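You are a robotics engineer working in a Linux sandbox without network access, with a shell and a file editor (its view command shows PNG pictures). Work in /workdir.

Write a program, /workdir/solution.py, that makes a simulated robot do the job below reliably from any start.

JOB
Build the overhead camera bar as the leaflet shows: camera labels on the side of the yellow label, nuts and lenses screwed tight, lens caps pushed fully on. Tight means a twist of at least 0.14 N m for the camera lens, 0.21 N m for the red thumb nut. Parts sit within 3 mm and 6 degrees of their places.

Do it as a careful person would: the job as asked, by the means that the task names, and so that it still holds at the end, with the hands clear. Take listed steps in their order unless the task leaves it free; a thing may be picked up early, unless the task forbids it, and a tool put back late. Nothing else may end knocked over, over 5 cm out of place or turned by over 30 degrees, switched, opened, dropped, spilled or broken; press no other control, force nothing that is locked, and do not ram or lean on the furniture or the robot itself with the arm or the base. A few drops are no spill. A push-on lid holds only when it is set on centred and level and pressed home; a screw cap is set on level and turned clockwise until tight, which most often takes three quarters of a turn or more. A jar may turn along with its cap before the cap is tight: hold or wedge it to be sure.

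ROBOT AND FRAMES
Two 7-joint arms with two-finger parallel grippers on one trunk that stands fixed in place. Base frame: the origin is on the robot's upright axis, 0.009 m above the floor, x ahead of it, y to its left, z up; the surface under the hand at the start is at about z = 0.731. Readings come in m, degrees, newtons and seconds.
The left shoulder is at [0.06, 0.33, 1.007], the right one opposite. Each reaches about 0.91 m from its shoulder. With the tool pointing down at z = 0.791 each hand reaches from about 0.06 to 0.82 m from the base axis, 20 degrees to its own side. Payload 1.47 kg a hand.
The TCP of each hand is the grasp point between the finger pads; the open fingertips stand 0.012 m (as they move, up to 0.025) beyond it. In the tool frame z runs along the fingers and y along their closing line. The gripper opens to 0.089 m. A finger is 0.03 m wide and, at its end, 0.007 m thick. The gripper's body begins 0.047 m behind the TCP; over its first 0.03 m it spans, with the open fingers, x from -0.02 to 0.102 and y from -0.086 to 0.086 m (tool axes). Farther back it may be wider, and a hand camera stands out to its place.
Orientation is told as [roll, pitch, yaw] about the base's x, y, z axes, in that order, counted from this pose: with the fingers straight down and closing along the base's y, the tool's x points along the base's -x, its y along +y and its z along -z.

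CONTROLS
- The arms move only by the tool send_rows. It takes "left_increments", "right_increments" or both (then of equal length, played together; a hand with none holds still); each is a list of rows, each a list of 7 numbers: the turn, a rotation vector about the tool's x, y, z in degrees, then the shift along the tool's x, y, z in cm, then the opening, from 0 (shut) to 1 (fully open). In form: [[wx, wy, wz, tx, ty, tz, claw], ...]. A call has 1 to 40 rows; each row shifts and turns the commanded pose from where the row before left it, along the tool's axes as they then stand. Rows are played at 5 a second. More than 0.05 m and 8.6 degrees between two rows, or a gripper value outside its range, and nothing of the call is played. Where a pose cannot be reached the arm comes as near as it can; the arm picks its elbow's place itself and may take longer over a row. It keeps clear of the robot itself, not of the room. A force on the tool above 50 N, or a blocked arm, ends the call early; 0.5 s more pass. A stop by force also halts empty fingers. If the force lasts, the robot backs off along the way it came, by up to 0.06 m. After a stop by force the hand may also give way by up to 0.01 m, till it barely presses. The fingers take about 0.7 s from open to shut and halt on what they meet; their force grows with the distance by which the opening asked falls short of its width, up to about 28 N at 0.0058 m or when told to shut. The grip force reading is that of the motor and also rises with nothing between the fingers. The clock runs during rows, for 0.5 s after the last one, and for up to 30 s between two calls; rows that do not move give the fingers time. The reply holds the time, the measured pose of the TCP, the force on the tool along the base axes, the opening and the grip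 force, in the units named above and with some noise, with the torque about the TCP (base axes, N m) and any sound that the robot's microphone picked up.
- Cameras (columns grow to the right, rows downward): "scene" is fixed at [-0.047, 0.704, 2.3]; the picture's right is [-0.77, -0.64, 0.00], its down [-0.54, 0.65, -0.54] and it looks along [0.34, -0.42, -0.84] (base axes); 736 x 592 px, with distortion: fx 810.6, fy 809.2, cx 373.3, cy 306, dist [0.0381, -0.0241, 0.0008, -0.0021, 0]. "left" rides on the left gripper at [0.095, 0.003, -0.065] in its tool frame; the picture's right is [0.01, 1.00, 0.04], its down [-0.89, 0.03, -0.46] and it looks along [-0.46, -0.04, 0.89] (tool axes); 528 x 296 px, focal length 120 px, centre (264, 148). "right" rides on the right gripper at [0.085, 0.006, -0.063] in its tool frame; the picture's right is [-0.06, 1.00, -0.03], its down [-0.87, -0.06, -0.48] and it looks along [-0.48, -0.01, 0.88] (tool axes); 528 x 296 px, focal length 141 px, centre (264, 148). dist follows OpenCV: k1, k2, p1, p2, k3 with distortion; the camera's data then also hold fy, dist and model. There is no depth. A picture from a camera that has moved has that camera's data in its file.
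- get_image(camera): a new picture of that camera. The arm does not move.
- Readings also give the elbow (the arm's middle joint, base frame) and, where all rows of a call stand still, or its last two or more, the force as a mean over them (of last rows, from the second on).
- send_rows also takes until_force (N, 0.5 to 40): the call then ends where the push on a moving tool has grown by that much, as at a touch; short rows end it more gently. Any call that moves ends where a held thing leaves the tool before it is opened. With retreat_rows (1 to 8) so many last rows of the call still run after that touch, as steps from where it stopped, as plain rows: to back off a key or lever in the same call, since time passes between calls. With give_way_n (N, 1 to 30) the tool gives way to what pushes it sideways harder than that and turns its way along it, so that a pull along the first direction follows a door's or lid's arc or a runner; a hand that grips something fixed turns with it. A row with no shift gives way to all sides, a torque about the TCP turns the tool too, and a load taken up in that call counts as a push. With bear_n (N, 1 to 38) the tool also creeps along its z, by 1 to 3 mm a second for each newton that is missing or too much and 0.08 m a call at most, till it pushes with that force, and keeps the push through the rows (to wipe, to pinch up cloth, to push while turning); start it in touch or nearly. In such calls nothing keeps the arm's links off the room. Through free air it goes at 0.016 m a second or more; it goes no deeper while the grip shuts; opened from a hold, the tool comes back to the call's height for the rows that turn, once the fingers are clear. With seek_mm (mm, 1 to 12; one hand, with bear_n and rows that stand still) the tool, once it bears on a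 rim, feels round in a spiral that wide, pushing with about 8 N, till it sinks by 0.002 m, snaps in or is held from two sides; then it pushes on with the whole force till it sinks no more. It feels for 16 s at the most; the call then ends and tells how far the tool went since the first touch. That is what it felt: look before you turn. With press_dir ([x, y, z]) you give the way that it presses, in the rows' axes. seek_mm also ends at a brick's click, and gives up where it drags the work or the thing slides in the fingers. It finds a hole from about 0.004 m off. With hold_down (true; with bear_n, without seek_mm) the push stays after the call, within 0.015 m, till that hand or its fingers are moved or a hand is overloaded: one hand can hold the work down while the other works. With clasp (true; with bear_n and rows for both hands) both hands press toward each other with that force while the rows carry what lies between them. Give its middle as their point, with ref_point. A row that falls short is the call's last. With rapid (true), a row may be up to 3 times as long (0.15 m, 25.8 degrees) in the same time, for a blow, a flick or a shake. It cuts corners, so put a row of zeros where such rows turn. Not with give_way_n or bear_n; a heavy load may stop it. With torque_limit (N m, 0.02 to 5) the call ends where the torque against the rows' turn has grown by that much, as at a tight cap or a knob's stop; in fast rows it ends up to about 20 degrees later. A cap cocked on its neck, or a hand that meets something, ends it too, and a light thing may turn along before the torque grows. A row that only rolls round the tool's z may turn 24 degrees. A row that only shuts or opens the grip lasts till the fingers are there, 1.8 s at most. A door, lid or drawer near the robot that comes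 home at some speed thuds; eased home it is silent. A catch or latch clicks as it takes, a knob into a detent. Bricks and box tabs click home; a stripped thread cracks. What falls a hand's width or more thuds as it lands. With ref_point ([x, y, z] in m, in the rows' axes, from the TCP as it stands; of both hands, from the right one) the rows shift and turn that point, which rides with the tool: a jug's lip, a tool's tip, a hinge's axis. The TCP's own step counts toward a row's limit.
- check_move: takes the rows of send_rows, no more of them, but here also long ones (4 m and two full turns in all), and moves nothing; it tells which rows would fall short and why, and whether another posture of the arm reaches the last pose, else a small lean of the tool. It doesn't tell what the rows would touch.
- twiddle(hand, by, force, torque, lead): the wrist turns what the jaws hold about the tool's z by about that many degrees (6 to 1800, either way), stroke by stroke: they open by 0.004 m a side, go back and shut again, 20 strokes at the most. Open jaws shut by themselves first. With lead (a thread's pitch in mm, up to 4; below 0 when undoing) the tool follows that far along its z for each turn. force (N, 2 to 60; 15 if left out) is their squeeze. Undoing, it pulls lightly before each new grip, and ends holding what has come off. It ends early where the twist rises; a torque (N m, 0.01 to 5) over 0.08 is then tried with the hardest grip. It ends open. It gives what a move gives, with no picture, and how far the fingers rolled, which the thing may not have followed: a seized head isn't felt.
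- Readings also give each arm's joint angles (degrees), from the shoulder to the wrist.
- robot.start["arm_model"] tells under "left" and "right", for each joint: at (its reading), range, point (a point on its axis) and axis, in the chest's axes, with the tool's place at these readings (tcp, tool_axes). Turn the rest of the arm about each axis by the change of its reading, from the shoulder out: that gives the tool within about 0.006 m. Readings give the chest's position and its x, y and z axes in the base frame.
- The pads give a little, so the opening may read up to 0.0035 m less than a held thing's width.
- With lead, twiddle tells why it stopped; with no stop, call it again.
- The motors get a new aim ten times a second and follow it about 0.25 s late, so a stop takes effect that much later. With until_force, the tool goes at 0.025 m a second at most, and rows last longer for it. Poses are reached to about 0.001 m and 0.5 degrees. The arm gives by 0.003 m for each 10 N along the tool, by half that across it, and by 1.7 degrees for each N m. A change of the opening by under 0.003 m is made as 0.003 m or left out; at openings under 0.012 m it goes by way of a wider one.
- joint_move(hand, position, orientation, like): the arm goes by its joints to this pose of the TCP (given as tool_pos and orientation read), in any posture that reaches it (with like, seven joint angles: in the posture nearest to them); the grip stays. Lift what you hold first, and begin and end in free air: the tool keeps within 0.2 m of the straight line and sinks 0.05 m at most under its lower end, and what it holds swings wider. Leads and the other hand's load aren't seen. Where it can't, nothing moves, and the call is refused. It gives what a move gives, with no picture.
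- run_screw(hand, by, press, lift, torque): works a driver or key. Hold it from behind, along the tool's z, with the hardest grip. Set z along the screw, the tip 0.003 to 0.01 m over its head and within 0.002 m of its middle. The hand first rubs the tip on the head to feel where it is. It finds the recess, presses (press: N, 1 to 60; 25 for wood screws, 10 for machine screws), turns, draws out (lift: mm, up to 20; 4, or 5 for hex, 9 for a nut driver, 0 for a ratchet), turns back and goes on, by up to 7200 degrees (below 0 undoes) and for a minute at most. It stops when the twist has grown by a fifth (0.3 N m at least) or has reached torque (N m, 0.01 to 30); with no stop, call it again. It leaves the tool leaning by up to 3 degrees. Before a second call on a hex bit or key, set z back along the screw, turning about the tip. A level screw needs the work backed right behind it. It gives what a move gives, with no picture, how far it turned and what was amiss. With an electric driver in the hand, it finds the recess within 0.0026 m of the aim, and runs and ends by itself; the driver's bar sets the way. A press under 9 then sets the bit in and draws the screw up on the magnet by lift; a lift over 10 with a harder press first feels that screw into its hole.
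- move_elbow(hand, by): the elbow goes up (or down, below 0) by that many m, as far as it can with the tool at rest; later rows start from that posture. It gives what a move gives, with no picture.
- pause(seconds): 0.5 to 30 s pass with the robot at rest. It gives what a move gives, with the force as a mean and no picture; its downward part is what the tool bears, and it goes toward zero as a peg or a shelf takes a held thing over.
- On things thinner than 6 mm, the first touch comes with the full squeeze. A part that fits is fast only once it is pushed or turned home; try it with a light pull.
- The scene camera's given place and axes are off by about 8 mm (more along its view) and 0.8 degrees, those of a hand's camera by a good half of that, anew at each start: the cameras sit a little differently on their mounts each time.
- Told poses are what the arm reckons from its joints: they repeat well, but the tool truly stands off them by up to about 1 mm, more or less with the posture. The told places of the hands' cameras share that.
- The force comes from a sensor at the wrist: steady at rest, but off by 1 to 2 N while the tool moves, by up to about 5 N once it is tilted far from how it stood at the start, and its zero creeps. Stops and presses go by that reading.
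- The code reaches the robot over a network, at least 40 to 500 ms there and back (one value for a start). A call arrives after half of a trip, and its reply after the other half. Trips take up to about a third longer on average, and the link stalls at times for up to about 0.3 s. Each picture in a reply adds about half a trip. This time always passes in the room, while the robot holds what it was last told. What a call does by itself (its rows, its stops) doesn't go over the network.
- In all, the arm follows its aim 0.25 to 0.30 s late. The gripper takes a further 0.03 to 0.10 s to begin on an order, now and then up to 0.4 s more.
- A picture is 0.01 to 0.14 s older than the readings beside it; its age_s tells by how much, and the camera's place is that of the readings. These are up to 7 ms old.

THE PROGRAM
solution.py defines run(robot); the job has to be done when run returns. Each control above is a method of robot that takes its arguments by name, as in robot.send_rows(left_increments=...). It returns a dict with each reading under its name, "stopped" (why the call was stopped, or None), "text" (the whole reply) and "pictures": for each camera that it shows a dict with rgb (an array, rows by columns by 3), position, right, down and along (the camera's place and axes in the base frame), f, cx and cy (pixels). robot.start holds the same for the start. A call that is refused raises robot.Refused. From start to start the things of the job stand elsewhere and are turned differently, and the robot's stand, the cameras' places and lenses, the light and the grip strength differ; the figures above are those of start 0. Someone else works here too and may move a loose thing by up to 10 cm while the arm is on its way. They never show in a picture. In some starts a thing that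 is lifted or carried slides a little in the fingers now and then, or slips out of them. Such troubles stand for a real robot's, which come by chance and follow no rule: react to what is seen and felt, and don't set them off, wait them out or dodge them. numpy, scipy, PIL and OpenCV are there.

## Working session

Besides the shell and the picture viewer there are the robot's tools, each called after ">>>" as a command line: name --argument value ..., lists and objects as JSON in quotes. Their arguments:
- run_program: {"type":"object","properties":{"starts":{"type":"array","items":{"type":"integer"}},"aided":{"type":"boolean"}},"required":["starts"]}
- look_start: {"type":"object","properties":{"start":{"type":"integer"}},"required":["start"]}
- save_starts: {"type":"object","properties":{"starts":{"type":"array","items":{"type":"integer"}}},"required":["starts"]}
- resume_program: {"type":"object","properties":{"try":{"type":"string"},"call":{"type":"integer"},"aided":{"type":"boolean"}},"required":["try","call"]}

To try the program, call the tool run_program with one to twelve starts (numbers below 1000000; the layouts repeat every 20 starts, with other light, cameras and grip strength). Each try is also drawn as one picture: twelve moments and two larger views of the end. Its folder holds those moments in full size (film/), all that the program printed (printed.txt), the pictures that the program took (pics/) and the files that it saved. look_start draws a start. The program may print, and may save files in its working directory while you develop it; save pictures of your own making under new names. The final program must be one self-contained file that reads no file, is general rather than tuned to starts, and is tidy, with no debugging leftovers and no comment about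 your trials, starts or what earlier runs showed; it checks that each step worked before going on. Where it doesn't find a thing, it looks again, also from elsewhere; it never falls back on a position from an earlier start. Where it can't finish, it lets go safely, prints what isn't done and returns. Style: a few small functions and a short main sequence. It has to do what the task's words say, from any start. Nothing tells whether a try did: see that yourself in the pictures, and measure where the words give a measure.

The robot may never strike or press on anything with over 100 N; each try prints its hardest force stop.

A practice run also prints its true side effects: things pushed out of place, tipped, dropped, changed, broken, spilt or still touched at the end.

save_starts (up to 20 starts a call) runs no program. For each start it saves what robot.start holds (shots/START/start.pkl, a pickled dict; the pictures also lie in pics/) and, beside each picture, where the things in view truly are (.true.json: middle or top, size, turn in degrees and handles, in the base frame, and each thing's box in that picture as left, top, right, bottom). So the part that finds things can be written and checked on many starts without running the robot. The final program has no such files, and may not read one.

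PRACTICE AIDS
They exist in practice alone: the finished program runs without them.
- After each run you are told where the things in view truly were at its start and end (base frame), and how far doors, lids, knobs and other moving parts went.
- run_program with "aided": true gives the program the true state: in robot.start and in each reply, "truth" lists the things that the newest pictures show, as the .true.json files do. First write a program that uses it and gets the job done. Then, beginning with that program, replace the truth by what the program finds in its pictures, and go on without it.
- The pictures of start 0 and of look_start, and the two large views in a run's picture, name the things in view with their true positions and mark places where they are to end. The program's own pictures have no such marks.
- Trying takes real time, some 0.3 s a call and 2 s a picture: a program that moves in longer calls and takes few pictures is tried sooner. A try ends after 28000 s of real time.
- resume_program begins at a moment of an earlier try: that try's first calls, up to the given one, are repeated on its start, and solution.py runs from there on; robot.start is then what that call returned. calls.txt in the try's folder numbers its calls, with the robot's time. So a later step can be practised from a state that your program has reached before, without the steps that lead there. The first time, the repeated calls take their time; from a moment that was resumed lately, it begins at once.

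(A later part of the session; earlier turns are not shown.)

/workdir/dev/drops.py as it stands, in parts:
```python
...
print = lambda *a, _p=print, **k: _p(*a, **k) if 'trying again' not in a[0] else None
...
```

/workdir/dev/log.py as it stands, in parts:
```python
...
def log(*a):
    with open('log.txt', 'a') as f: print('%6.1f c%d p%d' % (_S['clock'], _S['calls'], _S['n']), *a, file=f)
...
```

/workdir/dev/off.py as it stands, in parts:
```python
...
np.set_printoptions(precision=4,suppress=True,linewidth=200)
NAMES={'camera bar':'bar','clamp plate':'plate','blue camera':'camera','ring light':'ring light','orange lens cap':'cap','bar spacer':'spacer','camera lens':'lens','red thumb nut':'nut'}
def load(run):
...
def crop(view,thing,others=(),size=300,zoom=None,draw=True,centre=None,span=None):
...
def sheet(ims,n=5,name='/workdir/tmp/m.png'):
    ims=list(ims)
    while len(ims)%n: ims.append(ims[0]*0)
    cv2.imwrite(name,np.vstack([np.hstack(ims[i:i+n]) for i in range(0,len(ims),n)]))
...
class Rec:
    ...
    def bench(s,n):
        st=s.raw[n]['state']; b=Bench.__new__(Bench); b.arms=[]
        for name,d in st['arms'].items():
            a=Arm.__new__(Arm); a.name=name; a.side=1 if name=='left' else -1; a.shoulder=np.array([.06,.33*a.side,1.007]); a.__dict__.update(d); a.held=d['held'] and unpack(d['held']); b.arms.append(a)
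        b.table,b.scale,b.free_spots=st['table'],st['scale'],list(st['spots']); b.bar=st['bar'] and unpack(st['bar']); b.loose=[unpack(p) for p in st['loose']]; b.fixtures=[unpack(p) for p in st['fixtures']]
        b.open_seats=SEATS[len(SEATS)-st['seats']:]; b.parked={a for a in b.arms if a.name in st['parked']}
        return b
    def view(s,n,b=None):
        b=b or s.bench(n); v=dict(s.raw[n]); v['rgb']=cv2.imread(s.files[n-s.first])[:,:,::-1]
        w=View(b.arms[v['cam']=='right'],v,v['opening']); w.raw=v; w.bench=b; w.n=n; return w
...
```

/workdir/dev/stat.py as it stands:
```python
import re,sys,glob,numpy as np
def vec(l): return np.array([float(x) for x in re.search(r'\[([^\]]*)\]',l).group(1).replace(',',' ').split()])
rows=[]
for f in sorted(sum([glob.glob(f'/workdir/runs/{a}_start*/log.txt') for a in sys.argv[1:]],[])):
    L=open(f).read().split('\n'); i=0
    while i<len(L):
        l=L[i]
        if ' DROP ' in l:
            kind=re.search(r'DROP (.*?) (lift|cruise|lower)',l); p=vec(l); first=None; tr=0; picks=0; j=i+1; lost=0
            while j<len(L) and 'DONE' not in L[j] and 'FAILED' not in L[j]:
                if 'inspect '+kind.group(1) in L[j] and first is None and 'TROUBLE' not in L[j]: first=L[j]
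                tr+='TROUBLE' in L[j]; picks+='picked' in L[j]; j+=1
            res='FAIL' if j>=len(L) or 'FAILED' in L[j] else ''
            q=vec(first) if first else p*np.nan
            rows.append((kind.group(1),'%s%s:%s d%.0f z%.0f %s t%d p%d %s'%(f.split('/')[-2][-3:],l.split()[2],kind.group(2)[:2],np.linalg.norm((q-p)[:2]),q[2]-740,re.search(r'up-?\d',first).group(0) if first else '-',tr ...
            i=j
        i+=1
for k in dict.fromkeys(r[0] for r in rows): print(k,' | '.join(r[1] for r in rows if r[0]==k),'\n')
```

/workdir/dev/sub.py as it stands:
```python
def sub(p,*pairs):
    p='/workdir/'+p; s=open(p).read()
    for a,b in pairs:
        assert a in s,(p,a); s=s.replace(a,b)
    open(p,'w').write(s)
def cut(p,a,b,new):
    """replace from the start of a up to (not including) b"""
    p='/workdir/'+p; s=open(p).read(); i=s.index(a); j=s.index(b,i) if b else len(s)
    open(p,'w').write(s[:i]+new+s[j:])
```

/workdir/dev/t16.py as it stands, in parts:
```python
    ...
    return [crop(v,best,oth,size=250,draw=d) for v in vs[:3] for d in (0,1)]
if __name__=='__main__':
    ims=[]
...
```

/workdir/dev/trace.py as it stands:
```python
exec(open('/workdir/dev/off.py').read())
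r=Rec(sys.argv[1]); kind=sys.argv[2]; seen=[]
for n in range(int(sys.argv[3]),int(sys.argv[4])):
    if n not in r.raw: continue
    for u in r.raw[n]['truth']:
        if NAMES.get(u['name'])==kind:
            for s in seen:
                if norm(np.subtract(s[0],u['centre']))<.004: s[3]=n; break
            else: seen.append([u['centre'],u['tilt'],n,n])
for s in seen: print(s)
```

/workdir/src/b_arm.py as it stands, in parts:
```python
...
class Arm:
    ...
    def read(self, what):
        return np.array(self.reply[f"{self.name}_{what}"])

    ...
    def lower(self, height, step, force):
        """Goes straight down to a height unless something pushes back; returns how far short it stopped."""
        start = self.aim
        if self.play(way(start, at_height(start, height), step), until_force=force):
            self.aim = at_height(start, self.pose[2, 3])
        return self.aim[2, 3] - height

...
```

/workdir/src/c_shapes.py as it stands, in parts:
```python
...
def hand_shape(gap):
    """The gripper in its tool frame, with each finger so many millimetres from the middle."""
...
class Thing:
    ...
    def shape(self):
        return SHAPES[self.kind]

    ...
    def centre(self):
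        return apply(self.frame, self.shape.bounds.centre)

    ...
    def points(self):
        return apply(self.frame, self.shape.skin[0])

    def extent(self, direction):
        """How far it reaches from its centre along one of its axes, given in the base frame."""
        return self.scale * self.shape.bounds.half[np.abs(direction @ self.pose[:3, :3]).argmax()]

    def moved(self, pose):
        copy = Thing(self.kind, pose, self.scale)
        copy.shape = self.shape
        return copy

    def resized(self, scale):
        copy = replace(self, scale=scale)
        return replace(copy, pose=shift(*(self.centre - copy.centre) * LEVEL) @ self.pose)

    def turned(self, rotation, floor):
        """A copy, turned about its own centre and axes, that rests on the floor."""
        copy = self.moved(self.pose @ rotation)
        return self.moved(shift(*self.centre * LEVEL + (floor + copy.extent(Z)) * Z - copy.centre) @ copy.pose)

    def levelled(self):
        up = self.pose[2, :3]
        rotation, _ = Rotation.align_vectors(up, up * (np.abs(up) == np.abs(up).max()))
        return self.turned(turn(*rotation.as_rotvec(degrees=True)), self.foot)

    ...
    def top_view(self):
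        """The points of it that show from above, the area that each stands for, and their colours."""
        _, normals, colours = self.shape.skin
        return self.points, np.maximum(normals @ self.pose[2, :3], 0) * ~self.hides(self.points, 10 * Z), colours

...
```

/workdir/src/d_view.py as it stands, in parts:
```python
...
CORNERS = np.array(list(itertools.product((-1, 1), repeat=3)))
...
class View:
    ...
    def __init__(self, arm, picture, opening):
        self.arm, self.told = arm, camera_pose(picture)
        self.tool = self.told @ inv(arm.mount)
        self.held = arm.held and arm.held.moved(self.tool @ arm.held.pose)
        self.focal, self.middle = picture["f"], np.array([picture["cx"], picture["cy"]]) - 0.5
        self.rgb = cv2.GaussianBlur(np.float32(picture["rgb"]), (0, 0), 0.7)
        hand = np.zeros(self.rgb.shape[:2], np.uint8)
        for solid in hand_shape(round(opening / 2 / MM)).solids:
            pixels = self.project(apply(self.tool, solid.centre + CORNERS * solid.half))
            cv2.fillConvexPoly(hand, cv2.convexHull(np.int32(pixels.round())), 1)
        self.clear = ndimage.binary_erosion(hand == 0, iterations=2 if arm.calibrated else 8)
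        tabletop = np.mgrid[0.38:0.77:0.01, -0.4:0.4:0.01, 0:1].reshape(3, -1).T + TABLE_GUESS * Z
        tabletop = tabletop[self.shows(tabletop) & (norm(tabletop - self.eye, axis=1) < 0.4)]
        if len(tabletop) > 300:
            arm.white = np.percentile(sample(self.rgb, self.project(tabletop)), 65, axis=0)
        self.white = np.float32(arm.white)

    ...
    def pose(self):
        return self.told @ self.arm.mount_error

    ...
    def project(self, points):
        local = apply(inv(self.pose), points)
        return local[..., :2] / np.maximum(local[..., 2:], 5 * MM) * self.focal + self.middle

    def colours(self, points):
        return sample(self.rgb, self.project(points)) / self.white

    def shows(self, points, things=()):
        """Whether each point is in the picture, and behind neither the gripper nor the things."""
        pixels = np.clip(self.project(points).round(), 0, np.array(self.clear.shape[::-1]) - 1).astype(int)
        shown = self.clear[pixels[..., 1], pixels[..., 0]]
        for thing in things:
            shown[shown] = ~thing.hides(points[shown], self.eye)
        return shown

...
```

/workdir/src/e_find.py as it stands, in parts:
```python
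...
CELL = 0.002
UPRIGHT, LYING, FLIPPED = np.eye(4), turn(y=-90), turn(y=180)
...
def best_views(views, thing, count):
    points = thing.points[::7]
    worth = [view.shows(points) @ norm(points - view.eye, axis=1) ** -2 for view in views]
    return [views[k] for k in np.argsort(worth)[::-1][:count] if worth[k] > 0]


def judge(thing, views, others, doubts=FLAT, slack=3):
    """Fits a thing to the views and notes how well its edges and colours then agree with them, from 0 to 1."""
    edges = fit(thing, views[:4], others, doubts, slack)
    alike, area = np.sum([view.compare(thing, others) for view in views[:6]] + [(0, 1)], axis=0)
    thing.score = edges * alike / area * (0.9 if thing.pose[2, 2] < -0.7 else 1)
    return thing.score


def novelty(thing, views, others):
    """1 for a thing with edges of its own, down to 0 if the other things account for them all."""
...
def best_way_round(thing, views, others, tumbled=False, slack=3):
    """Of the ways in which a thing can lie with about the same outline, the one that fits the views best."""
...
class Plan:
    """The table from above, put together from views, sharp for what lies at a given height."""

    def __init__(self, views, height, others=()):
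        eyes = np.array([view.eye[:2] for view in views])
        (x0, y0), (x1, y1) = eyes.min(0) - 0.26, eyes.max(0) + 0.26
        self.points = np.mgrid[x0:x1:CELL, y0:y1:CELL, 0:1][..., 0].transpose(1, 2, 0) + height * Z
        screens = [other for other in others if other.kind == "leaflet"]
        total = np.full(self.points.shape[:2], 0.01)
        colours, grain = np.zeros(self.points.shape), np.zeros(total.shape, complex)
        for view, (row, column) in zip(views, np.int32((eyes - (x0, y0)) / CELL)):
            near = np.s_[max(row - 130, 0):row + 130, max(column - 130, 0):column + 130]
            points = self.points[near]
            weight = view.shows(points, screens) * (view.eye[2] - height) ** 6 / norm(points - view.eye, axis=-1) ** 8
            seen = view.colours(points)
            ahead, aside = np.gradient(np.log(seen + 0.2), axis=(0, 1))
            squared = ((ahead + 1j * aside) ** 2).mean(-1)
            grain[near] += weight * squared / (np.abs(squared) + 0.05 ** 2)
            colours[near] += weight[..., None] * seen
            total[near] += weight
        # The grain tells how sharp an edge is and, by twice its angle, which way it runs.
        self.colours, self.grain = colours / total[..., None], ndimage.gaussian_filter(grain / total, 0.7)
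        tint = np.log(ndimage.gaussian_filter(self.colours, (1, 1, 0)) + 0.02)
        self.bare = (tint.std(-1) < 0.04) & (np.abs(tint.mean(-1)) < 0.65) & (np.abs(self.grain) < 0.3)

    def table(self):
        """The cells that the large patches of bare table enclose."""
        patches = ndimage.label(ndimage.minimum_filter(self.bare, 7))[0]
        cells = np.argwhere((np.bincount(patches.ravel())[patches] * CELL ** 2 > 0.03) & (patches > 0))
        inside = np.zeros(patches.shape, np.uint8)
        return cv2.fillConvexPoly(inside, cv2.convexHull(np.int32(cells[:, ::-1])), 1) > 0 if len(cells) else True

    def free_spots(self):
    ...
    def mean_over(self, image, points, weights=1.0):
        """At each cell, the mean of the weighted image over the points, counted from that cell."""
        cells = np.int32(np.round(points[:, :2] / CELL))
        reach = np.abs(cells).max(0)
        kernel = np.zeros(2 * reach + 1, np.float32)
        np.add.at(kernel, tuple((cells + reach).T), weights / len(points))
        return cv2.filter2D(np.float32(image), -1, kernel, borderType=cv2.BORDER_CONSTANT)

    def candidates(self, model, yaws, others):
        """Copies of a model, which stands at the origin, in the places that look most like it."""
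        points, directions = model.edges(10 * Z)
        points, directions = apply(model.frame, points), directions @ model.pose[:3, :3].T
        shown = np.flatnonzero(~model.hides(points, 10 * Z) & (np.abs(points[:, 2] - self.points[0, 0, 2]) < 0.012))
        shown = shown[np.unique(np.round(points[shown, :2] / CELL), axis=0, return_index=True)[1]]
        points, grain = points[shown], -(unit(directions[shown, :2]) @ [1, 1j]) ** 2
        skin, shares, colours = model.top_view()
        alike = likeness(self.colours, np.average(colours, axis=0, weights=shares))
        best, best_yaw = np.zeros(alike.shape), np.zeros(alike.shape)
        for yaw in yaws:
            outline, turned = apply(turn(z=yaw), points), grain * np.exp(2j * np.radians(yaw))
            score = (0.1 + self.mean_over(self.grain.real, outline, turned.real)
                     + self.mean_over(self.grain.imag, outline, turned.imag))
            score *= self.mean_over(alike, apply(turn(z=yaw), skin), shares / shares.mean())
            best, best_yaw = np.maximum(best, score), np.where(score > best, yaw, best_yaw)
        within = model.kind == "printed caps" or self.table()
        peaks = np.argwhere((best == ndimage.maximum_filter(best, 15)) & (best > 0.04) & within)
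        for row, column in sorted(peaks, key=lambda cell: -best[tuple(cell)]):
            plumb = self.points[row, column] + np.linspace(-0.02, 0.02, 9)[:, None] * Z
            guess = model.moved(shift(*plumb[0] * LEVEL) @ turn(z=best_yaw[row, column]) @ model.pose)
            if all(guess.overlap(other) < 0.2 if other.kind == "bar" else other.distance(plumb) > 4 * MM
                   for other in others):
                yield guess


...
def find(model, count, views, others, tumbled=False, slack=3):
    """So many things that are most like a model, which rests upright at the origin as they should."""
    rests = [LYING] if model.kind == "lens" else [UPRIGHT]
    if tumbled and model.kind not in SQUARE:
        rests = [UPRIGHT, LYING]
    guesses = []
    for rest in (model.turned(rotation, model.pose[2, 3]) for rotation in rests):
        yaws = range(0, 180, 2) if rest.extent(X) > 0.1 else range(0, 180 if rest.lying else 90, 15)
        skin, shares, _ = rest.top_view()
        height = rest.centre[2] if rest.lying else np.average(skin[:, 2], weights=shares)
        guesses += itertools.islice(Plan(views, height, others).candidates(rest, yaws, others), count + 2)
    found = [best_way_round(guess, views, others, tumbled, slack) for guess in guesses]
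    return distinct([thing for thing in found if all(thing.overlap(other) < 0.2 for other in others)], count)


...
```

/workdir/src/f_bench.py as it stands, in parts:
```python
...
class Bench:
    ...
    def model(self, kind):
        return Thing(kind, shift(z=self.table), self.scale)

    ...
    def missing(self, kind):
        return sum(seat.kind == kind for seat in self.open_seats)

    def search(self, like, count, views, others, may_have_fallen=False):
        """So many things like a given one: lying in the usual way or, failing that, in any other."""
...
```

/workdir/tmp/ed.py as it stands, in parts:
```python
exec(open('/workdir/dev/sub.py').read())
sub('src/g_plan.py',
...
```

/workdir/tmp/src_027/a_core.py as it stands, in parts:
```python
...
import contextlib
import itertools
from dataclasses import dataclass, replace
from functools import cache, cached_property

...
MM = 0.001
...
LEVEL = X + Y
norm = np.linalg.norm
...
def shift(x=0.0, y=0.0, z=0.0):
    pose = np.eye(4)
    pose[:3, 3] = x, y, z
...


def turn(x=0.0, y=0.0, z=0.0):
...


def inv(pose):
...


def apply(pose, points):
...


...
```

```bash
cd /workdir && cat > dev/at.py <<'E'
# crops round a point: RUN,n0,n1,x,y,z ...
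exec(open('/workdir/dev/off.py').read())
ims=[]
for a in sys.argv[1:]:
    run,n0,n1,*p=a.split(','); p=np.array(p,float); r=Rec(run); b=r.bench(int(n1)); vs=[r.view(n,b) for n in range(int(n0),int(n1)+1)]
    vs=sorted([v for v in vs if v.shows(p[None])[0]],key=lambda v:norm(v.eye-p))[:4]
    for v in vs:
        im=crop(v,Thing('ring light',shift(*p)),size=300,draw=False,centre=p,span=.07*v.focal/apply(inv(v.pose),p)[2]); cv2.putText(im,str(v.n),(5,20),0,.6,(0,0,255),2); ims.append(im)
    ims+=[ims[0]*0]*(4-len(vs))
sheet(ims,4)
E
grep -A3 "DROP plate" runs/033_start176/log.txt | cut -c1-150; grep -A4 "p944 DROP cap" runs/033_start187/log.txt | cut -c1-150;  grep -B4 -A1 "p111 DROP" runs/033_start178/log.txt | cut -c1-150; grep -B4 -A1 "DROP ring" runs/033_start187/log.txt | cut -c1-150; python3 dev/at.py 033_start177,100,142,.61,.071,.754 033_start187,945,956,.686,-.241,.739
```

```text
 874.4 c406 p146 DROP plate cruise [498.8  26.7 897.4]
 875.7 c407 p146 TROUBLE in move dropped
 908.4 c420 p152 inspect plate [540.5   9.6 750.2] up1 h81 sc0.33 err [-0.5 -0.4  4.2] yaw -180 tilt 19
 932.4 c426 p155 inspect bar [602.5   1.1 769.9] up1 h-104 sc0.49 err [ 0.5 -0.9 -0.7] yaw 0 tilt 0
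5412.1 c2466 p944 DROP cap cruise [ 662.6 -212.7  894.7]
5413.2 c2467 p944 TROUBLE in move dropped
5445.9 c2481 p950 inspect cap [ 685.8 -241.7  739.4] up1 h6 sc0.62 err [-0.2 -0.7 -0.6] yaw 0 tilt 0
5466.4 c2487 p953 inspect bar [ 620.3 -287.3  777.7] up1 h-103 sc0.35 err [ 0.3 -0.3 -0.8] yaw -0 tilt 0
5490.4 c2493 p956 inspect cap [ 685.6 -241.6  739.4] up1 h-20 sc0.62 err [-0.4 -0.6 -0.6] yaw 0 tilt 0
 675.9 c287 p107 inspect bar [484.6 -17.3 778.4] up1 h-146 sc0.54 err [ 0.6 -0.3 -0.6] yaw 0 tilt 0
 693.9 c294 p110 inspect camera [365.5   5.4 761.4] up0 h-72 sc0.58 err [ 0.5 -0.6 -0.6] yaw 179 tilt 90
 711.4 c300 p111  approach [-0.4 -0.1  0.1] sc0.39
 716.9 c302 p111  picked left lean -15 0 w 43.2/43.6 [-1.   0.5 -0.6] J [ 46.9  23.5   2.4 119.5  -8.6  51.2 -16.9]
 721.1 c304 p111 DROP camera cruise [343.   53.6 900.3]
 722.6 c305 p111 TROUBLE in move dropped
3269.1 c1268 p404 inspect ring light [444.    6.  740.3] up1 h100 sc0.71 err [-0.   0.  -0.7] yaw 0 tilt 0
3274.9 c1271 p405  approach [-0.3 -0.1 -0. ] sc0.46
3279.3 c1273 p405  picked right lean 0 0 w 50.4/50.4 [ 1.  -0.2  0.4] J [ 45.5  26.6  -4.5 119.2   3.4  34.4  -6.2]
3279.3 c1274 p406   hold [-0.7 -0.1 19.6] sc0.36 err [-0.2 -0.2 -0.7] yaw 0 tilt 0
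3284.6 c1276 p406 DROP ring light cruise [ 645.  -172.3  894.4]
3285.8 c1277 p406 TROUBLE in move dropped
```

View /workdir/tmp/m.png

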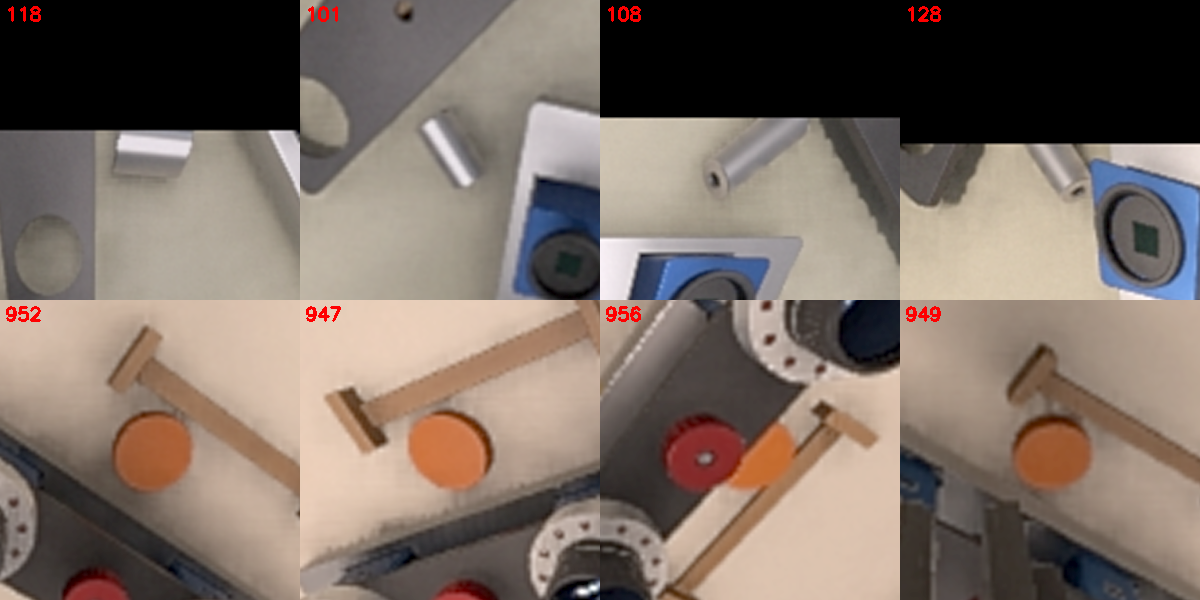

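```bash
cd /workdir && cat > tmp/a.py <<'E'
exec(open('/workdir/dev/off.py').read())
r=Rec('033_start177'); ims=[]
for ns in (range(100,103),range(103,143)):
    b=r.bench(ns[0]); vs=[r.view(n,b) for n in ns]; oth=[t for t in b.things if t.kind not in('spacer','plate rest')]
    m=b.model('spacer').turned(LYING,b.table); P=Plan(vs,m.centre[2],oth)
    for g in itertools.islice(P.candidates(m,range(0,180,15),oth),10):
        f=best_way_round(g,vs,oth,True); print(g.centre,f.centre,'%.2f'%f.score)
    g=m.moved(shift(.61,.071)@m.pose); f=best_way_round(g,vs,oth,True); print('truth',f.centre,f.score,judge(f,best_views(vs,f,12),oth),novelty(f,best_views(vs,f,12),oth))
    ims+=[crop(v,f,oth,size=200) for v in (best_views(vs,f,6)*2)[:6]]
top=np.vstack([np.hstack(ims[:6]),np.hstack(ims[6:])])
im=np.uint8(np.clip(P.colours*180,0,255))[::-1,::-1,::-1]; im=im*(.6+.4*P.table()[::-1,::-1,None]); im=cv2.resize(np.uint8(im),None,fx=1200/im.shape[1],fy=1200/im.shape[1])
cv2.imwrite('/workdir/tmp/m.png',np.vstack([top,im]))
E
python3 tmp/a.py
```

```text
[ 0.4202 -0.0995  0.7544] [ 0.4236 -0.1055  0.7544] 0.07
[ 0.4422 -0.0915  0.7544] [ 0.4413 -0.0966  0.7544] 0.08
[ 0.3962 -0.1055  0.7544] [ 0.4047 -0.1021  0.7544] 0.05
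[0.2322 0.0865 0.7544] [0.2274 0.0925 0.7544] 0.11
[0.6162 0.0905 0.7544] [0.6176 0.0845 0.7544] 0.17
[0.6402 0.1605 0.7544] [0.6434 0.1621 0.7544] 0.16
[0.2342 0.1265 0.7544] [0.2298 0.1325 0.7544] 0.12
[0.2362 0.1585 0.7544] [0.2316 0.1656 0.7544] 0.12
[0.6262 0.0165 0.7544] [0.6255 0.0181 0.7544] 0.07
[0.2382 0.1925 0.7544] [0.2327 0.1873 0.7544] 0.10
truth [0.6098 0.0702 0.7544] 0.43444563589401153 0.43522530452499436 1
[0.2592 0.6091 0.7544] [0.2626 0.6108 0.7544] 0.14
[ 0.2212 -0.1249  0.7544] [ 0.2162 -0.1253  0.7544] 0.08
[ 0.2152 -0.2469  0.7544] [ 0.2192 -0.2456  0.7544] 0.09
[ 0.2192 -0.1589  0.7544] [ 0.2146 -0.1563  0.7544] 0.09
[0.2412 0.2731 0.7544] [0.2459 0.2681 0.7544] 0.09
[0.2372 0.1891 0.7544] [0.2314 0.1861 0.7544] 0.07
[ 0.2172 -0.2069  0.7544] [ 0.2212 -0.205   0.7544] 0.10
[0.2352 0.1531 0.7544] [0.23   0.1578 0.7544] 0.08
[ 0.2232 -0.0849  0.7544] [ 0.2177 -0.0846  0.7544] 0.10
[ 0.2252 -0.0409  0.7544] [ 0.2199 -0.0401  0.7544] 0.11
truth [0.6099 0.0704 0.7544] 0.4459651864211787 0.4463164676719217 1
```

View /workdir/tmp/m.png

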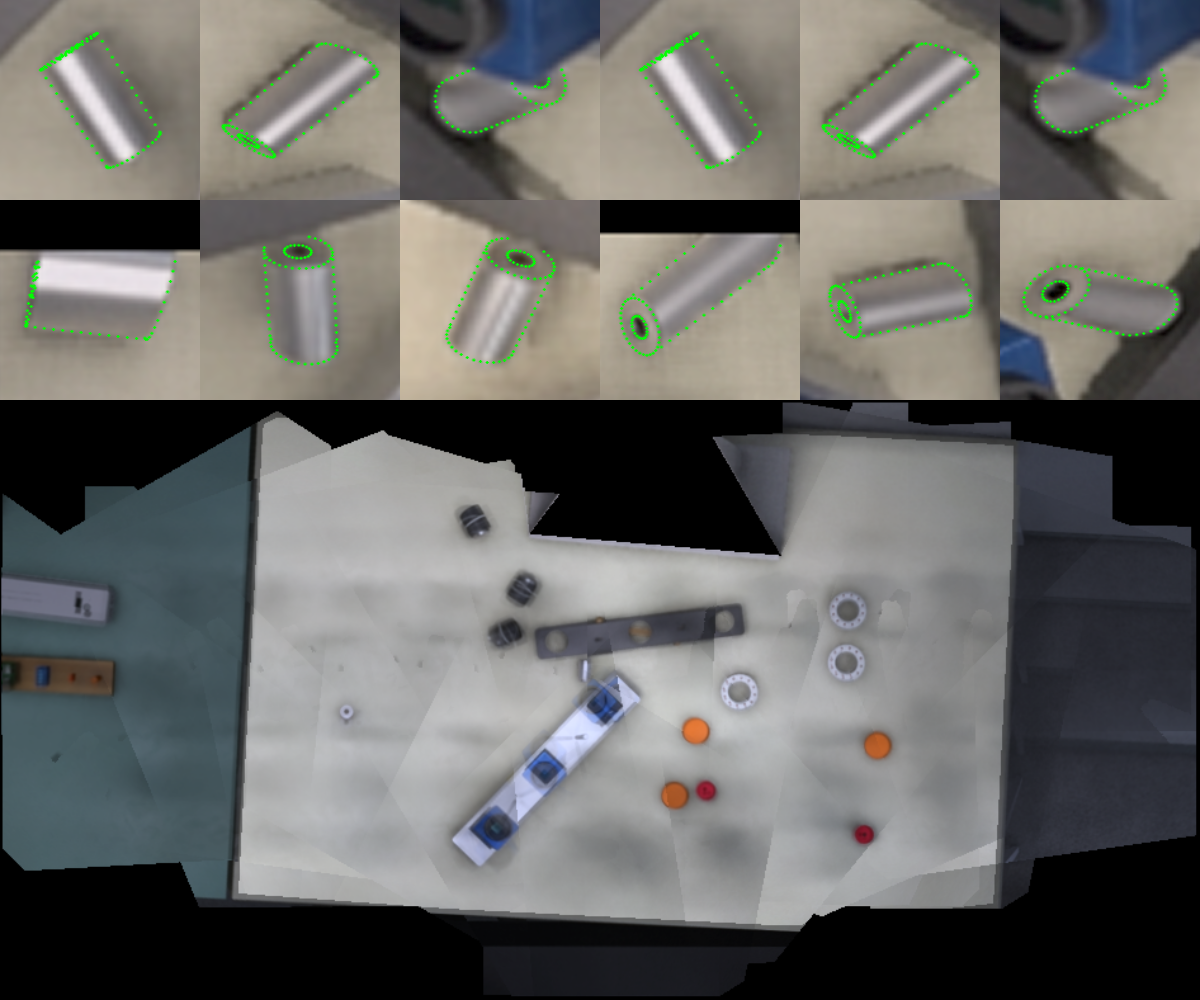

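```bash
cd /workdir
rm -rf tmp/src_033; cp -r src tmp/src_033; cat dev/par.sh dev/t21.py dev/t15.py; cat > dev/t24.py <<'E'
# rank of the true place among the candidates, after drops
exec(open('/workdir/dev/off.py').read())
import re
def vec(l): return np.array([float(x) for x in re.search(r'\[([^\]]*)\]',l).group(1).replace(',',' ').split()])
def cases(run):
    L=open(f'/workdir/runs/{run}/log.txt').read().split('\n')
    for i,l in enumerate(L):
        if ' DROP ' in l:
            kind=re.search(r'DROP (.*?) (lift|cruise|lower)',l).group(1); n=int(l.split()[2][1:])
            nxt=[m for m in L[i:] if 'inspect '+kind in m and 'TROUBLE' not in m]
            if not nxt: continue
            p=vec(nxt[0])/1000; lying='up0' in nxt[0]; n1=int(nxt[0].split()[2][1:])
            if (run,n)==('033_start177',99): p,lying=np.array([.61,.071,.754]),True
            if (run,n)==('033_start175',292): p=np.array([.3984,.0058,.7443])
            yield kind,range(n+1,n+4),p,lying
            sv=[int(m.split()[2][1:]) for m in L[i:] if ' survey ' in m]
            if sv and sv[0]<n1: yield kind,range(sv[0]-39,sv[0]+1),p,lying
if __name__=='__main__':
  for s in sys.argv[1:]:
    run='033_start'+s; r=Rec(run); out=[]
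    for kind,ns,p,lying in cases(run):
        b=r.bench(ns[0]); vs=[r.view(n,b) for n in ns]; oth=[t for t in b.things if t.kind not in(kind,'plate rest')]
        m=b.model(kind).turned(LYING if lying and kind!='camera' else UPRIGHT,b.table)
        if abs(m.centre[2]-p[2])>.004 or not any(v.shows(p[None],[b.bar])[0] and np.abs(v.eye-p)[:2].max()<.24 for v in vs): continue
        skin,shares,_=m.top_view(); h=m.centre[2] if m.lying else np.average(skin[:,2],weights=shares)
        c=[norm((g.centre-p)[:2])<.007 for g in itertools.islice(Plan(vs,h,oth).candidates(m,range(0,180,2) if kind=='plate' else range(0,180 if m.lying else 90,15),oth),20)]
        k=c.index(True) if any(c) else 99
        out.append('.' if k<b.missing(kind) else '%s%d%s:%d'%(kind[:3],ns[0],'S'*(len(vs)>3),k))
    print(s,*out)
E
time dev/par.sh dev/t24.py 170 171 172 173 174 175 176 177 178 179 185 187
```

```text
#!/bin/bash
# par.sh script args...: runs the script on two halves of the args
s=$1; shift; a=("$@"); h=$(( (${#a[@]}+1)/2 )); export OMP_NUM_THREADS=1 OPENBLAS_NUM_THREADS=1
python3 $s "${a[@]:0:$h}" > /workdir/tmp/a.txt 2>&1 & python3 $s "${a[@]:$h}" > /workdir/tmp/b.txt 2>&1; wait; cat /workdir/tmp/a.txt /workdir/tmp/b.txt
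# replays the first survey's recognise; prints least true scores and best false scores
exec(open('/workdir/dev/off.py').read())
import re
for run in sys.argv[1:]:
    r=Rec(run); n=int(re.search(r'p(\d+) survey',open(r.dir+'/log.txt').read()).group(1))
    b=r.bench(n+1); views=[r.view(k,b) for k in range(r.first,n+1)]; b.bar.shape=SHAPES['bar']; T=truth_things(views)
    b.recognise(views); s=run[-3:]+' n%d bar %.2f'%(len(b.loose),b.bar.score)
    for k in ("plate","camera", "cap", "nut", "lens", "ring light", "spacer"):
        L=[t for t in b.loose if t.kind==k]
        f=b.search(b.model(k),1,views,b.things)
        s+=' | %s %.2f/%.2f'%(k[:3],min(t.score for t in L),f[0].score if f else 0)
        for t in L:
            if not (t.upright or k=='lens'): s+=' TUMBLED'
            if k!='nut':
                u=min([u for u in T if u.kind==k],key=lambda u:norm(u.centre-t.centre))
                if norm(u.centre-t.centre)>.003: s+=' BAD%s'%t.centre
                if k=='camera' and u.pose[:3,1]@t.pose[:3,1]<.9: s+=' label'
    if [u for u in T if u.kind=='bar'][0].pose[:3,1]@b.bar.pose[:3,1]<.9: s+=' BARLABEL'
    print(s,'leaf %.2f'%find_leaflet(views,b.table).score,flush=True)
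import sys
s=open('/workdir/dev/t14.py').read()
s=s.replace("for n in map(int,sys.argv[1:]):","""_g=Bench.go_over
def g2(self,arm,goal):
    try: _g(self,arm,goal)
    except Trouble:
        goal=at_height(goal,self.table+CRUISE)
        print(arm.name,'from',arm.aim[:3,3],arm.yaw(arm.aim),np.round(arm.joints(arm.aim)),'to',goal[:3,3],arm.yaw(goal),np.round(arm.joints(goal)))
        stops=[arm.drawn_in(arm.aim), arm.drawn_in(goal), goal]
        for leg in zip([arm.aim]+stops,stops): print('   ',''.join('.' if self.is_free(arm,p) else 'o' if arm.joints(p,.25) else ' J%.3f'%norm((p[:3,3]-WRIST_DROP*p[:3,2])[:2]) for p in arm.way(*leg)))
        raise
Bench.go_over=g2
for n in map(int,sys.argv[1:]):""")
exec(s)
170 . . . spa167:2 spa196:17 . . . . . . . .
171 . . . . len225:2 . . . .
172 . . . . . . . . .
173 . . . . . . . .
174 . . . .
175 . . . . . . nut293:99 nut296S:99 .
176 .
177 . spa100:99 spa103S:99 . len707S:99 . . .
178 . .
179 . . . spa163:1 . . . . rin390:99 . . . .
185 . nut354S:1
187 . . . spa166:99 . . . . .
real	0m24.584s
user	0m42.438s
sys	0m1.160s
```

```bash
cd /workdir && cat > tmp/a.py <<'E'
exec(open('/workdir/dev/sub.py').read())
sub('/workdir/src/e_find.py',
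('''        screens = [other for other in others if other.kind == "leaflet"]''','''        screens = [other for other in others if other.kind in ("leaflet", "bar")]'''),
('''        best, best_yaw = np.zeros(alike.shape), np.zeros(alike.shape)
        for yaw in yaws:
            outline, turned = apply(turn(z=yaw), points), grain * np.exp(2j * np.radians(yaw))
            score = (0.1 + self.mean_over(self.grain.real, outline, turned.real)
                     + self.mean_over(self.grain.imag, outline, turned.imag))
            score *= self.mean_over(alike, apply(turn(z=yaw), skin), shares / shares.mean())
''','''        best, best_yaw = np.zeros(alike.shape), np.zeros(alike.shape)
        for yaw in yaws:
            score = self.mean_over(alike, apply(turn(z=yaw), skin), shares / shares.mean())
            for sides in (grain.real < 0, grain.real >= 0):
                outline, turned = apply(turn(z=yaw), points[sides]), grain[sides] * np.exp(2j * np.radians(yaw))
                score *= np.sqrt(np.maximum(0.1 + self.mean_over(self.grain.real, outline, turned.real)
                                            + self.mean_over(self.grain.imag, outline, turned.imag), 0))
'''))
E
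python3 tmp/a.py; time dev/par.sh dev/t24.py 170 171 172 173 174 175 176 177 178 179 185 187; grep -A1 -E "p(748|749|750|751|752) inspect lens" runs/033_start177/log.txt | head -3; grep -E "inspect spacer" runs/033_start170/log.txt runs/033_start187/log.txt | cut -c1-120;  grep -E "inspect ring" runs/033_start179/log.txt | cut -c1-120
```

```text
170 . . . spa167:2 spa196:17 . . . . . . . .
171 . . . . len225:2 . . . .
172 . . . . . . . . .
173 . . . . . . . .
174 . . . .
175 . . . . . . nut293:99 nut296S:99 .
176 .
177 . spa100:99 spa103S:99 . len707S:99 . . .
178 . .
179 . . . spa163:1 . . . . rin390:99 . . . .
185 . nut354S:1
187 . . . spa166:99 . . . . .
3809.5 c1840 p752 inspect lens [ 356.2 -120.4  762.2] up0 h-50 sc0.55 err [ 0.2 -1.4  0.2] yaw 0 tilt 90
3829.7 c1846 p753  approach [0.1 0.2 0. ] sc0.47
runs/033_start170/log.txt: 946.7 c464 p165 inspect spacer [759.7 319.8 763.2] up1 h77 sc0.56 err [-0.3 -0.2 -0.8] yaw 0 
runs/033_start170/log.txt: 973.5 c479 p169 inspect spacer [737.6 334.3 757. ] up0 h-48 sc0.43 err [ 0.6  0.3 -0. ] yaw 0
runs/033_start170/log.txt:1008.1 c493 p175 inspect spacer [737.4 333.8 757. ] up0 h-49 sc0.41 err [ 0.4 -0.2 -0. ] yaw 0
runs/033_start170/log.txt:1047.2 c511 p179 inspect spacer [395.7   7.  757. ] up0 h132 sc0.46 err [-0.3 -1.  -0. ] yaw 0
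runs/033_start170/log.txt:1094.8 c531 p183 inspect spacer [395.7   7.3 763.2] up1 h-23 sc0.59 err [-0.3  0.3 -0.8] yaw 0
runs/033_start170/log.txt:1153.3 c559 p190 inspect spacer [657.7 191.8 783.3] up1 h-5 sc0.61 err [-0.3 -0.2 -0.7] yaw 0 
runs/033_start170/log.txt:1164.7 c566 p193 inspect spacer [542.8  40.8 763.2] up1 h32 sc0.56 err [-0.2 -1.2 -0.8] yaw 0 
runs/033_start170/log.txt:1385.1 c682 p244 inspect spacer [607.7 101.9 757. ] up0 h-170 sc0.45 err [-0.3 -0.1 -0. ] yaw 
runs/033_start170/log.txt:1434.1 c703 p248 inspect spacer [395.5   6.5 763.2] up1 h43 sc0.55 err [ 0.5 -1.5 -0.8] yaw 0 
runs/033_start170/log.txt:1482.3 c728 p255 inspect spacer [666.5  64.6 783.3] up1 h60 sc0.65 err [ 0.5 -0.4 -0.7] yaw 0 
runs/033_start187/log.txt: 945.6 c451 p150 inspect spacer [ 821.4 -180.1  747.8] up1 h60 sc0.50 err [-0.6 -0.1 -0.2] yaw
runs/033_start187/log.txt: 982.0 c469 p154 inspect spacer [442.3   6.1 747.8] up1 h40 sc0.69 err [ 0.3 -0.9 -0.2] yaw 0 
runs/033_start187/log.txt:1027.7 c494 p161 inspect spacer [ 635.8 -230.5  766.5] up1 h-13 sc0.55 err [-0.2  0.5 -0.5] ya
runs/033_start187/log.txt:1045.2 c503 p164 inspect spacer [627.6 185.1 747.8] up1 h24 sc0.63 err [-0.4  0.1 -0.2] yaw 0 
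runs/033_start187/log.txt:1074.1 c520 p168 inspect spacer [442.    1.4 747.8] up1 h33 sc0.27 err [-0.   6.4  5.8] yaw 0 
runs/033_start187/log.txt:1108.1 c535 p174 inspect spacer [441.8   0.6 747.8] up1 h40 sc0.23 err [-0.2  5.6  5.8] yaw 0 
runs/033_start187/log.txt:1144.4 c551 p181 inspect spacer [442.3   0.2 747.8] up1 h49 sc0.24 err [0.3 5.2 5.8] yaw 0 til
runs/033_start187/log.txt:1394.9 c688 p231 inspect spacer [439.1   1.5 742. ] up0 h-135 sc0.57 err [ 0.1 -0.5 -0. ] yaw 
runs/033_start187/log.txt:1438.6 c708 p235 inspect spacer [442.3   5.8 747.8] up1 h21 sc0.64 err [-0.7 -0.2 -0.2] yaw 0 
runs/033_start187/log.txt:1492.1 c736 p242 inspect spacer [ 612.5 -345.1  766.5] up1 h-27 sc0.52 err [ 0.5 -0.1 -0.5] ya
2823.1 c1090 p362 inspect ring light [ 818.9 -264.7  741.5] up1 h62 sc0.66 err [-0.1  0.3 -0.5] yaw 0 tilt 0
2859.8 c1108 p366 inspect ring light [398.5  58.  741.5] up1 h162 sc0.65 err [-0.5  0.  -0.5] yaw 0 tilt 0
2883.0 c1124 p371 inspect ring light [397.7  59.5 741.5] up1 h154 sc0.64 err [-0.3 -0.5 -0.5] yaw 0 tilt 0
2923.9 c1137 p377 inspect ring light [ 646.9 -377.5  741.5] up1 h80 sc0.66 err [-0.1  0.5 -0.5] yaw 0 tilt 0
2966.0 c1161 p384 inspect ring light [ 711.9 -262.7  796.6] up1 h18 sc0.40 err [-0.1  0.3 -0.4] yaw 0 tilt 0
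2978.0 c1168 p387 inspect ring light [397.9  59.6 741.5] up1 h154 sc0.62 err [-0.1 -0.4 -0.5] yaw 0 tilt 0
3021.2 c1190 p395 inspect ring light [475.8 -23.1 761.6] up0 h-32 sc0.41 err [-0.2 -0.1 -0.4] yaw 0 tilt 90
3066.8 c1203 p401 inspect ring light [476.  -23.2 761.6] up0 h-32 sc0.45 err [ 0.  -0.2 -0.4] yaw 0 tilt 90
3116.0 c1224 p405 inspect ring light [348.8 -91.3 741.5] up1 h6 sc0.61 err [ 0.8 -0.3 -0.5] yaw 0 tilt 0
3169.7 c1252 p412 inspect ring light [ 671.8 -144.8  796.6] up1 h46 sc0.58 err [-0.2  0.2 -0.4] yaw 0 tilt 0
3181.2 c1258 p415 inspect ring light [ 675.4 -546.5  741.5] up1 h-3 sc0.66 err [-0.6 -0.5 -0.5] yaw 0 tilt 0
3235.6 c1285 p424 inspect ring light [630.9 -25.9 797.2] up1 h8 sc0.43 err [-0.1  0.1  0.2] yaw 0 tilt 0
3275.3 c1299 p430 inspect ring light [631.2 -26.  797.2] up1 h8 sc0.45 err [ 0.2 -0.   0.2] yaw 0 tilt 0Traceback (most recent call last):
  File "/workdir/tmp/a.py", line 2, in <module>
    sub('/workdir/src/e_find.py',
    ~~~^^^^^^^^^^^^^^^^^^^^^^^^^^
    ('''        screens = [other for other in others if other.kind == "leaflet"]''','''        screens = [other for other in others if other.kind in ("leaflet", "bar")]'''),
    ^^^^^^^^^^^^^^^^^^^^^^^^^^^^^^^^^^^^^^^^^^^^^^^^^^^^^^^^^^^^^^^^^^^^^^^^^^^^^^^^^^^^^^^^^^^^^^^^^^^^^^^^^^^^^^^^^^^^^^^^^^^^^^^^^^^^^^^^^^^^^^^^^^^^^^^^^^^^^^^^^^^^^^^^^
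    ...<12 lines>...
                                                + self.mean_over(self.grain.imag, outline, turned.imag), 0))
                                                ^^^^^^^^^^^^^^^^^^^^^^^^^^^^^^^^^^^^^^^^^^^^^^^^^^^^^^^^^^^^
    '''))
    ^^^^^
  File "<string>", line 2, in sub
FileNotFoundError: [Errno 2] No such file or directory: '/workdir//workdir/src/e_find.py'

real	0m24.737s
user	0m43.315s
sys	0m1.041s
```

```bash
cd /workdir && sed -i "s#sub('/workdir/src#sub('src#" tmp/a.py && python3 tmp/a.py; python3 - <<'E'
s=open('/workdir/dev/t24.py').read()
s=s.replace("c=[norm((g.centre-p)[:2])<.007 for g in itertools.islice(Plan(vs,h,oth).candidates","P=Plan(vs,h,oth); c=[norm((g.centre-p)[:2])<.007 for g in itertools.islice(P.candidates")
s=s.replace("        out.append(","""        if k>=b.missing(kind):
            i,j=np.int32((p[:2]-P.points[0,0,:2])/CELL); w=np.s_[max(i-25,0):i+25,max(j-25,0):j+25]
            g=P.grain[w]; hsv=np.uint8(np.dstack([(np.angle(g)/np.pi+1)*89.9,0*g.real+255,np.abs(g)*255]))
            im=np.vstack([np.uint8(np.clip(P.colours[w]*180*(.6+.4*(P.table()*np.ones(P.bare.shape))[w][...,None]),0,255))[:,:,::-1],cv2.cvtColor(hsv,cv2.COLOR_HSV2BGR)])
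            im=cv2.resize(im,(200,400),interpolation=cv2.INTER_NEAREST); cv2.putText(im,'%s%d'%(kind[:3],ns[0]),(5,20),0,.6,(0,0,255),2); cv2.imwrite('/workdir/tmp/c_%s_%d.png'%(s,ns[0]),im)
        out.append(""")
open('/workdir/dev/t24.py','w').write(s)
E
cat > dev/t24.sh <<'E'
rm -f /workdir/tmp/c_*.png; /workdir/dev/par.sh /workdir/dev/t24.py 170 171 172 173 174 175 176 177 178 179 185 187 | tr '\n' ' '
python3 -c "
exec(open('/workdir/dev/off.py').read())
sheet([cv2.imread(f) for f in sorted(glob.glob('/workdir/tmp/c_*.png'))],6)"
E
bash dev/t24.sh
```

```text
170 . . . . spa196:99 . . . . len420:1 . . . 171 . . . . len225:3 . . . . 172 . . . . . . . . . 173 . spa123:1 . . . . . . 174 . . . . 175 . . . . . . nut293:99 nut296S:99 . 176 spa104:2 177 . spa100:99 spa103S:99 . . . . . 178 . . 179 . . . spa163:1 . . . . rin390:99 . . . . 185 . nut354S:1 187 . . . spa166:99 . . . . . 
```

View /workdir/tmp/m.png

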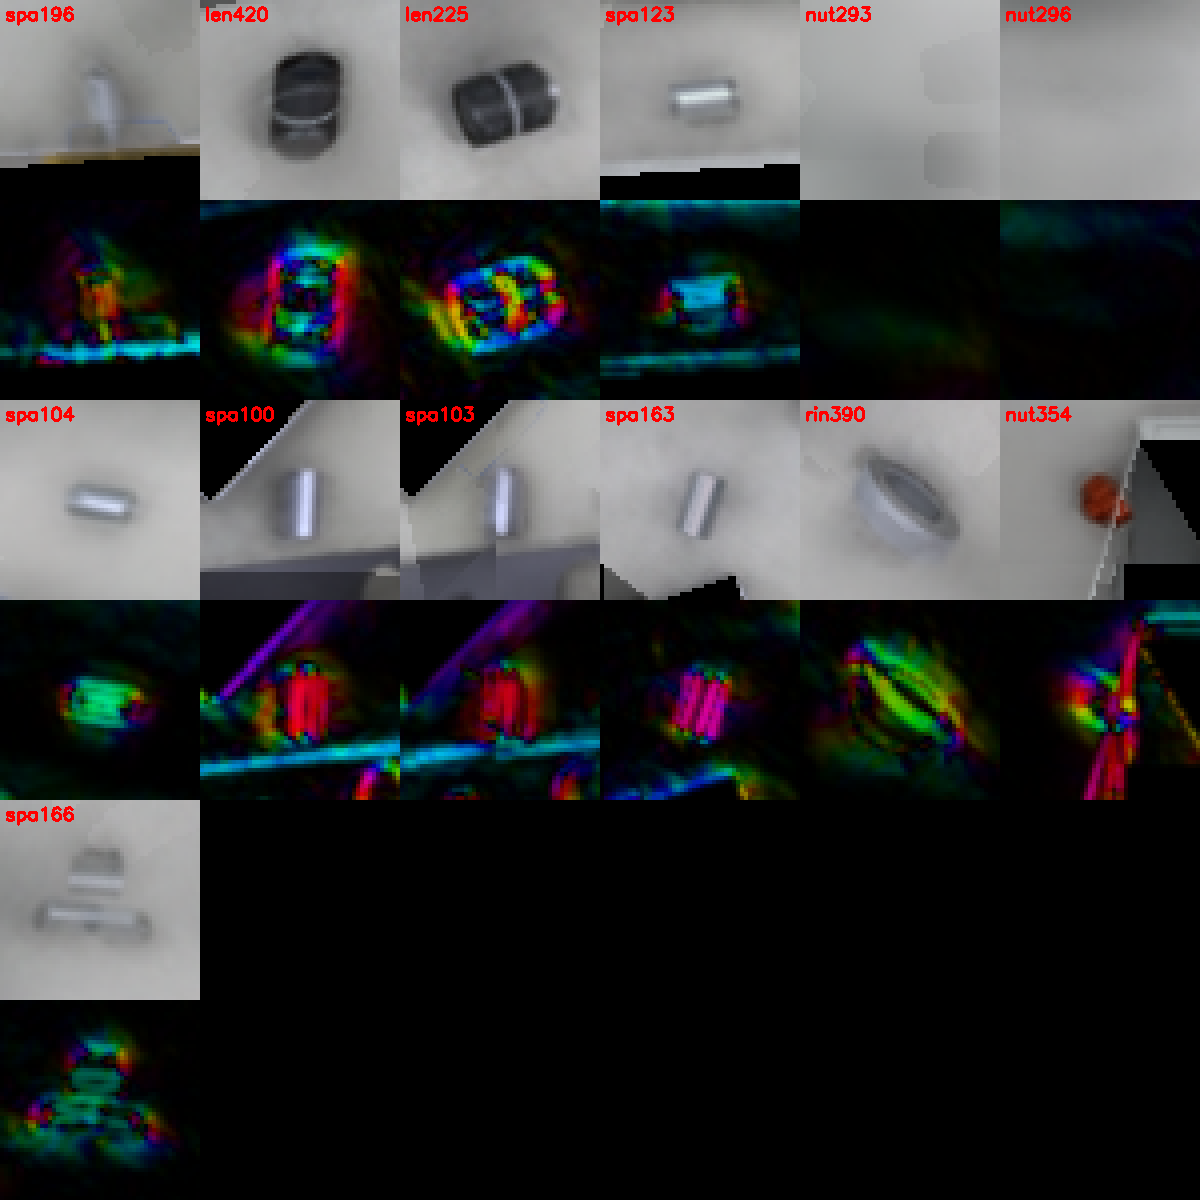

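```bash
cd /workdir && cp tmp/src_033/e_find.py src/e_find.py && cat > tmp/a.py <<'E'
exec(open('/workdir/dev/sub.py').read())
sub('src/d_view.py',
('''        hand = np.zeros(self.rgb.shape[:2], np.uint8)
        for solid in hand_shape(round(opening / 2 / MM)).solids:
            pixels = self.project(apply(self.tool, solid.centre + CORNERS * solid.half))
            cv2.fillConvexPoly(hand, cv2.convexHull(np.int32(pixels.round())), 1)
        self.clear = ndimage.binary_erosion(hand == 0, iterations=2 if arm.calibrated else 8)
''','''        self.clear = self.outside([apply(self.tool, solid.centre + CORNERS * solid.half)
                                   for solid in hand_shape(round(opening / 2 / MM)).solids], 2 if arm.calibrated else 8)
'''),
('''    def colours(self, points):
''','''    def outside(self, hulls, margin):
        """Marks the pixels that lie more than a margin outside the hull of each set of points."""
        covered = np.zeros(self.rgb.shape[:2], np.uint8)
        for points in hulls:
            cv2.fillConvexPoly(covered, cv2.convexHull(np.int32(self.project(points).round())), 1)
        return ndimage.binary_erosion(covered == 0, iterations=margin)

    def without(self, things):
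        """The same view with some things blotted out."""
        view = copy(self)
        view.clear = self.clear & self.outside(
            [apply(thing.frame, np.vstack([solid.outline[0], solid.outline[0] + 2 * solid.half * Z]))
             for thing in things if norm(thing.centre - self.eye) < 0.55 for solid in thing.shape.bodies], 3)
        return view

    def colours(self, points):
'''))
sub('src/a_core.py',('import itertools\n','import itertools\nfrom copy import copy\n'))
s=open('/workdir/src/c_shapes.py').read()
import re
a=s.index('    def moved(self, pose):'); b=s.index('    def levelled')
s=s[:a]+'''    def moved(self, pose):
        twin = copy(self)
        twin.pose = pose
        return twin

    def resized(self, scale):
        twin = replace(self, scale=scale)
        return twin.moved(shift(*(self.centre - twin.centre) * LEVEL) @ self.pose)

    def turned(self, rotation, floor):
        """A copy, turned about its own centre and axes, that rests on the floor."""
        twin = self.moved(self.pose @ rotation)
        return self.moved(shift(*self.centre * LEVEL + (floor + twin.extent(Z)) * Z - twin.centre) @ twin.pose)

'''+s[b:]
open('/workdir/src/c_shapes.py','w').write(s)
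sub('src/e_find.py',
('''    """The table from above, put together from views, sharp for what lies at a given height."""
''','''    """The table from above, put together from views without the known things, sharp for what lies at a height."""
'''),
('''    def __init__(self, views, height, others=()):''','''    def __init__(self, views, height, known=()):'''),
('''        screens = [other for other in others if other.kind == "leaflet"]
''','''        screens = [thing for thing in known if thing.kind == "leaflet"]
        views = [view.without([thing for thing in known if "leaflet" not in thing.kind]) for view in views]
'''),
('''        return cv2.fillConvexPoly(inside, cv2.convexHull(np.int32(cells[:, ::-1])), 1) > 0 if len(cells) else True
''','''        return cv2.fillConvexPoly(inside, cv2.convexHull(np.int32(cells[:, ::-1])), 1) if len(cells) else inside + 1
'''),
('''        within = model.kind == "printed caps" or self.table()
        peaks = np.argwhere((best == ndimage.maximum_filter(best, 15)) & (best > 0.04) & within)
''','''        best *= model.kind == "printed caps" or ndimage.minimum_filter(self.table(), 7)
        peaks = np.argwhere((best == ndimage.maximum_filter(best, 11)) & (best > 0.04))
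'''),
('''    guesses = []
    for rest in (model.turned(rotation, model.pose[2, 3]) for rotation in rests):''','''    guesses, beside = [], [other for other in others if other.kind != "bar" or model.foot < other.foot + 0.015]
    for rest in (model.turned(rotation, model.pose[2, 3]) for rotation in rests if views):'''),
('Plan(views, height, others).candidates','Plan(views, height, beside).candidates'))
s=open('/workdir/dev/t24.py').read()
s=s.replace("if (run,n)==('033_start175',292): p=np.array([.3984,.0058,.7443])","if (run,n) in(('033_start175',292),('033_start187',165)): continue")
open('/workdir/dev/t24.py','w').write(s)
E
python3 tmp/a.py; time bash dev/t24.sh
```

```text
170 . . . . spa196:7 . . . . . . . . 171 . . . . len225:2 . . . . 172 . . . . . . . . . 173 . . . . . . . . 174 . . . . 175 . . . . . . . 176 . 177 . spa100:8 spa103S:99 . len707S:2 . . . 178 . . 179 . . . . . . . . rin390:99 . . . . 185 . nut354S:1 187 . . . . . . . . 
real	0m21.169s
user	0m39.215s
sys	0m0.607s
```

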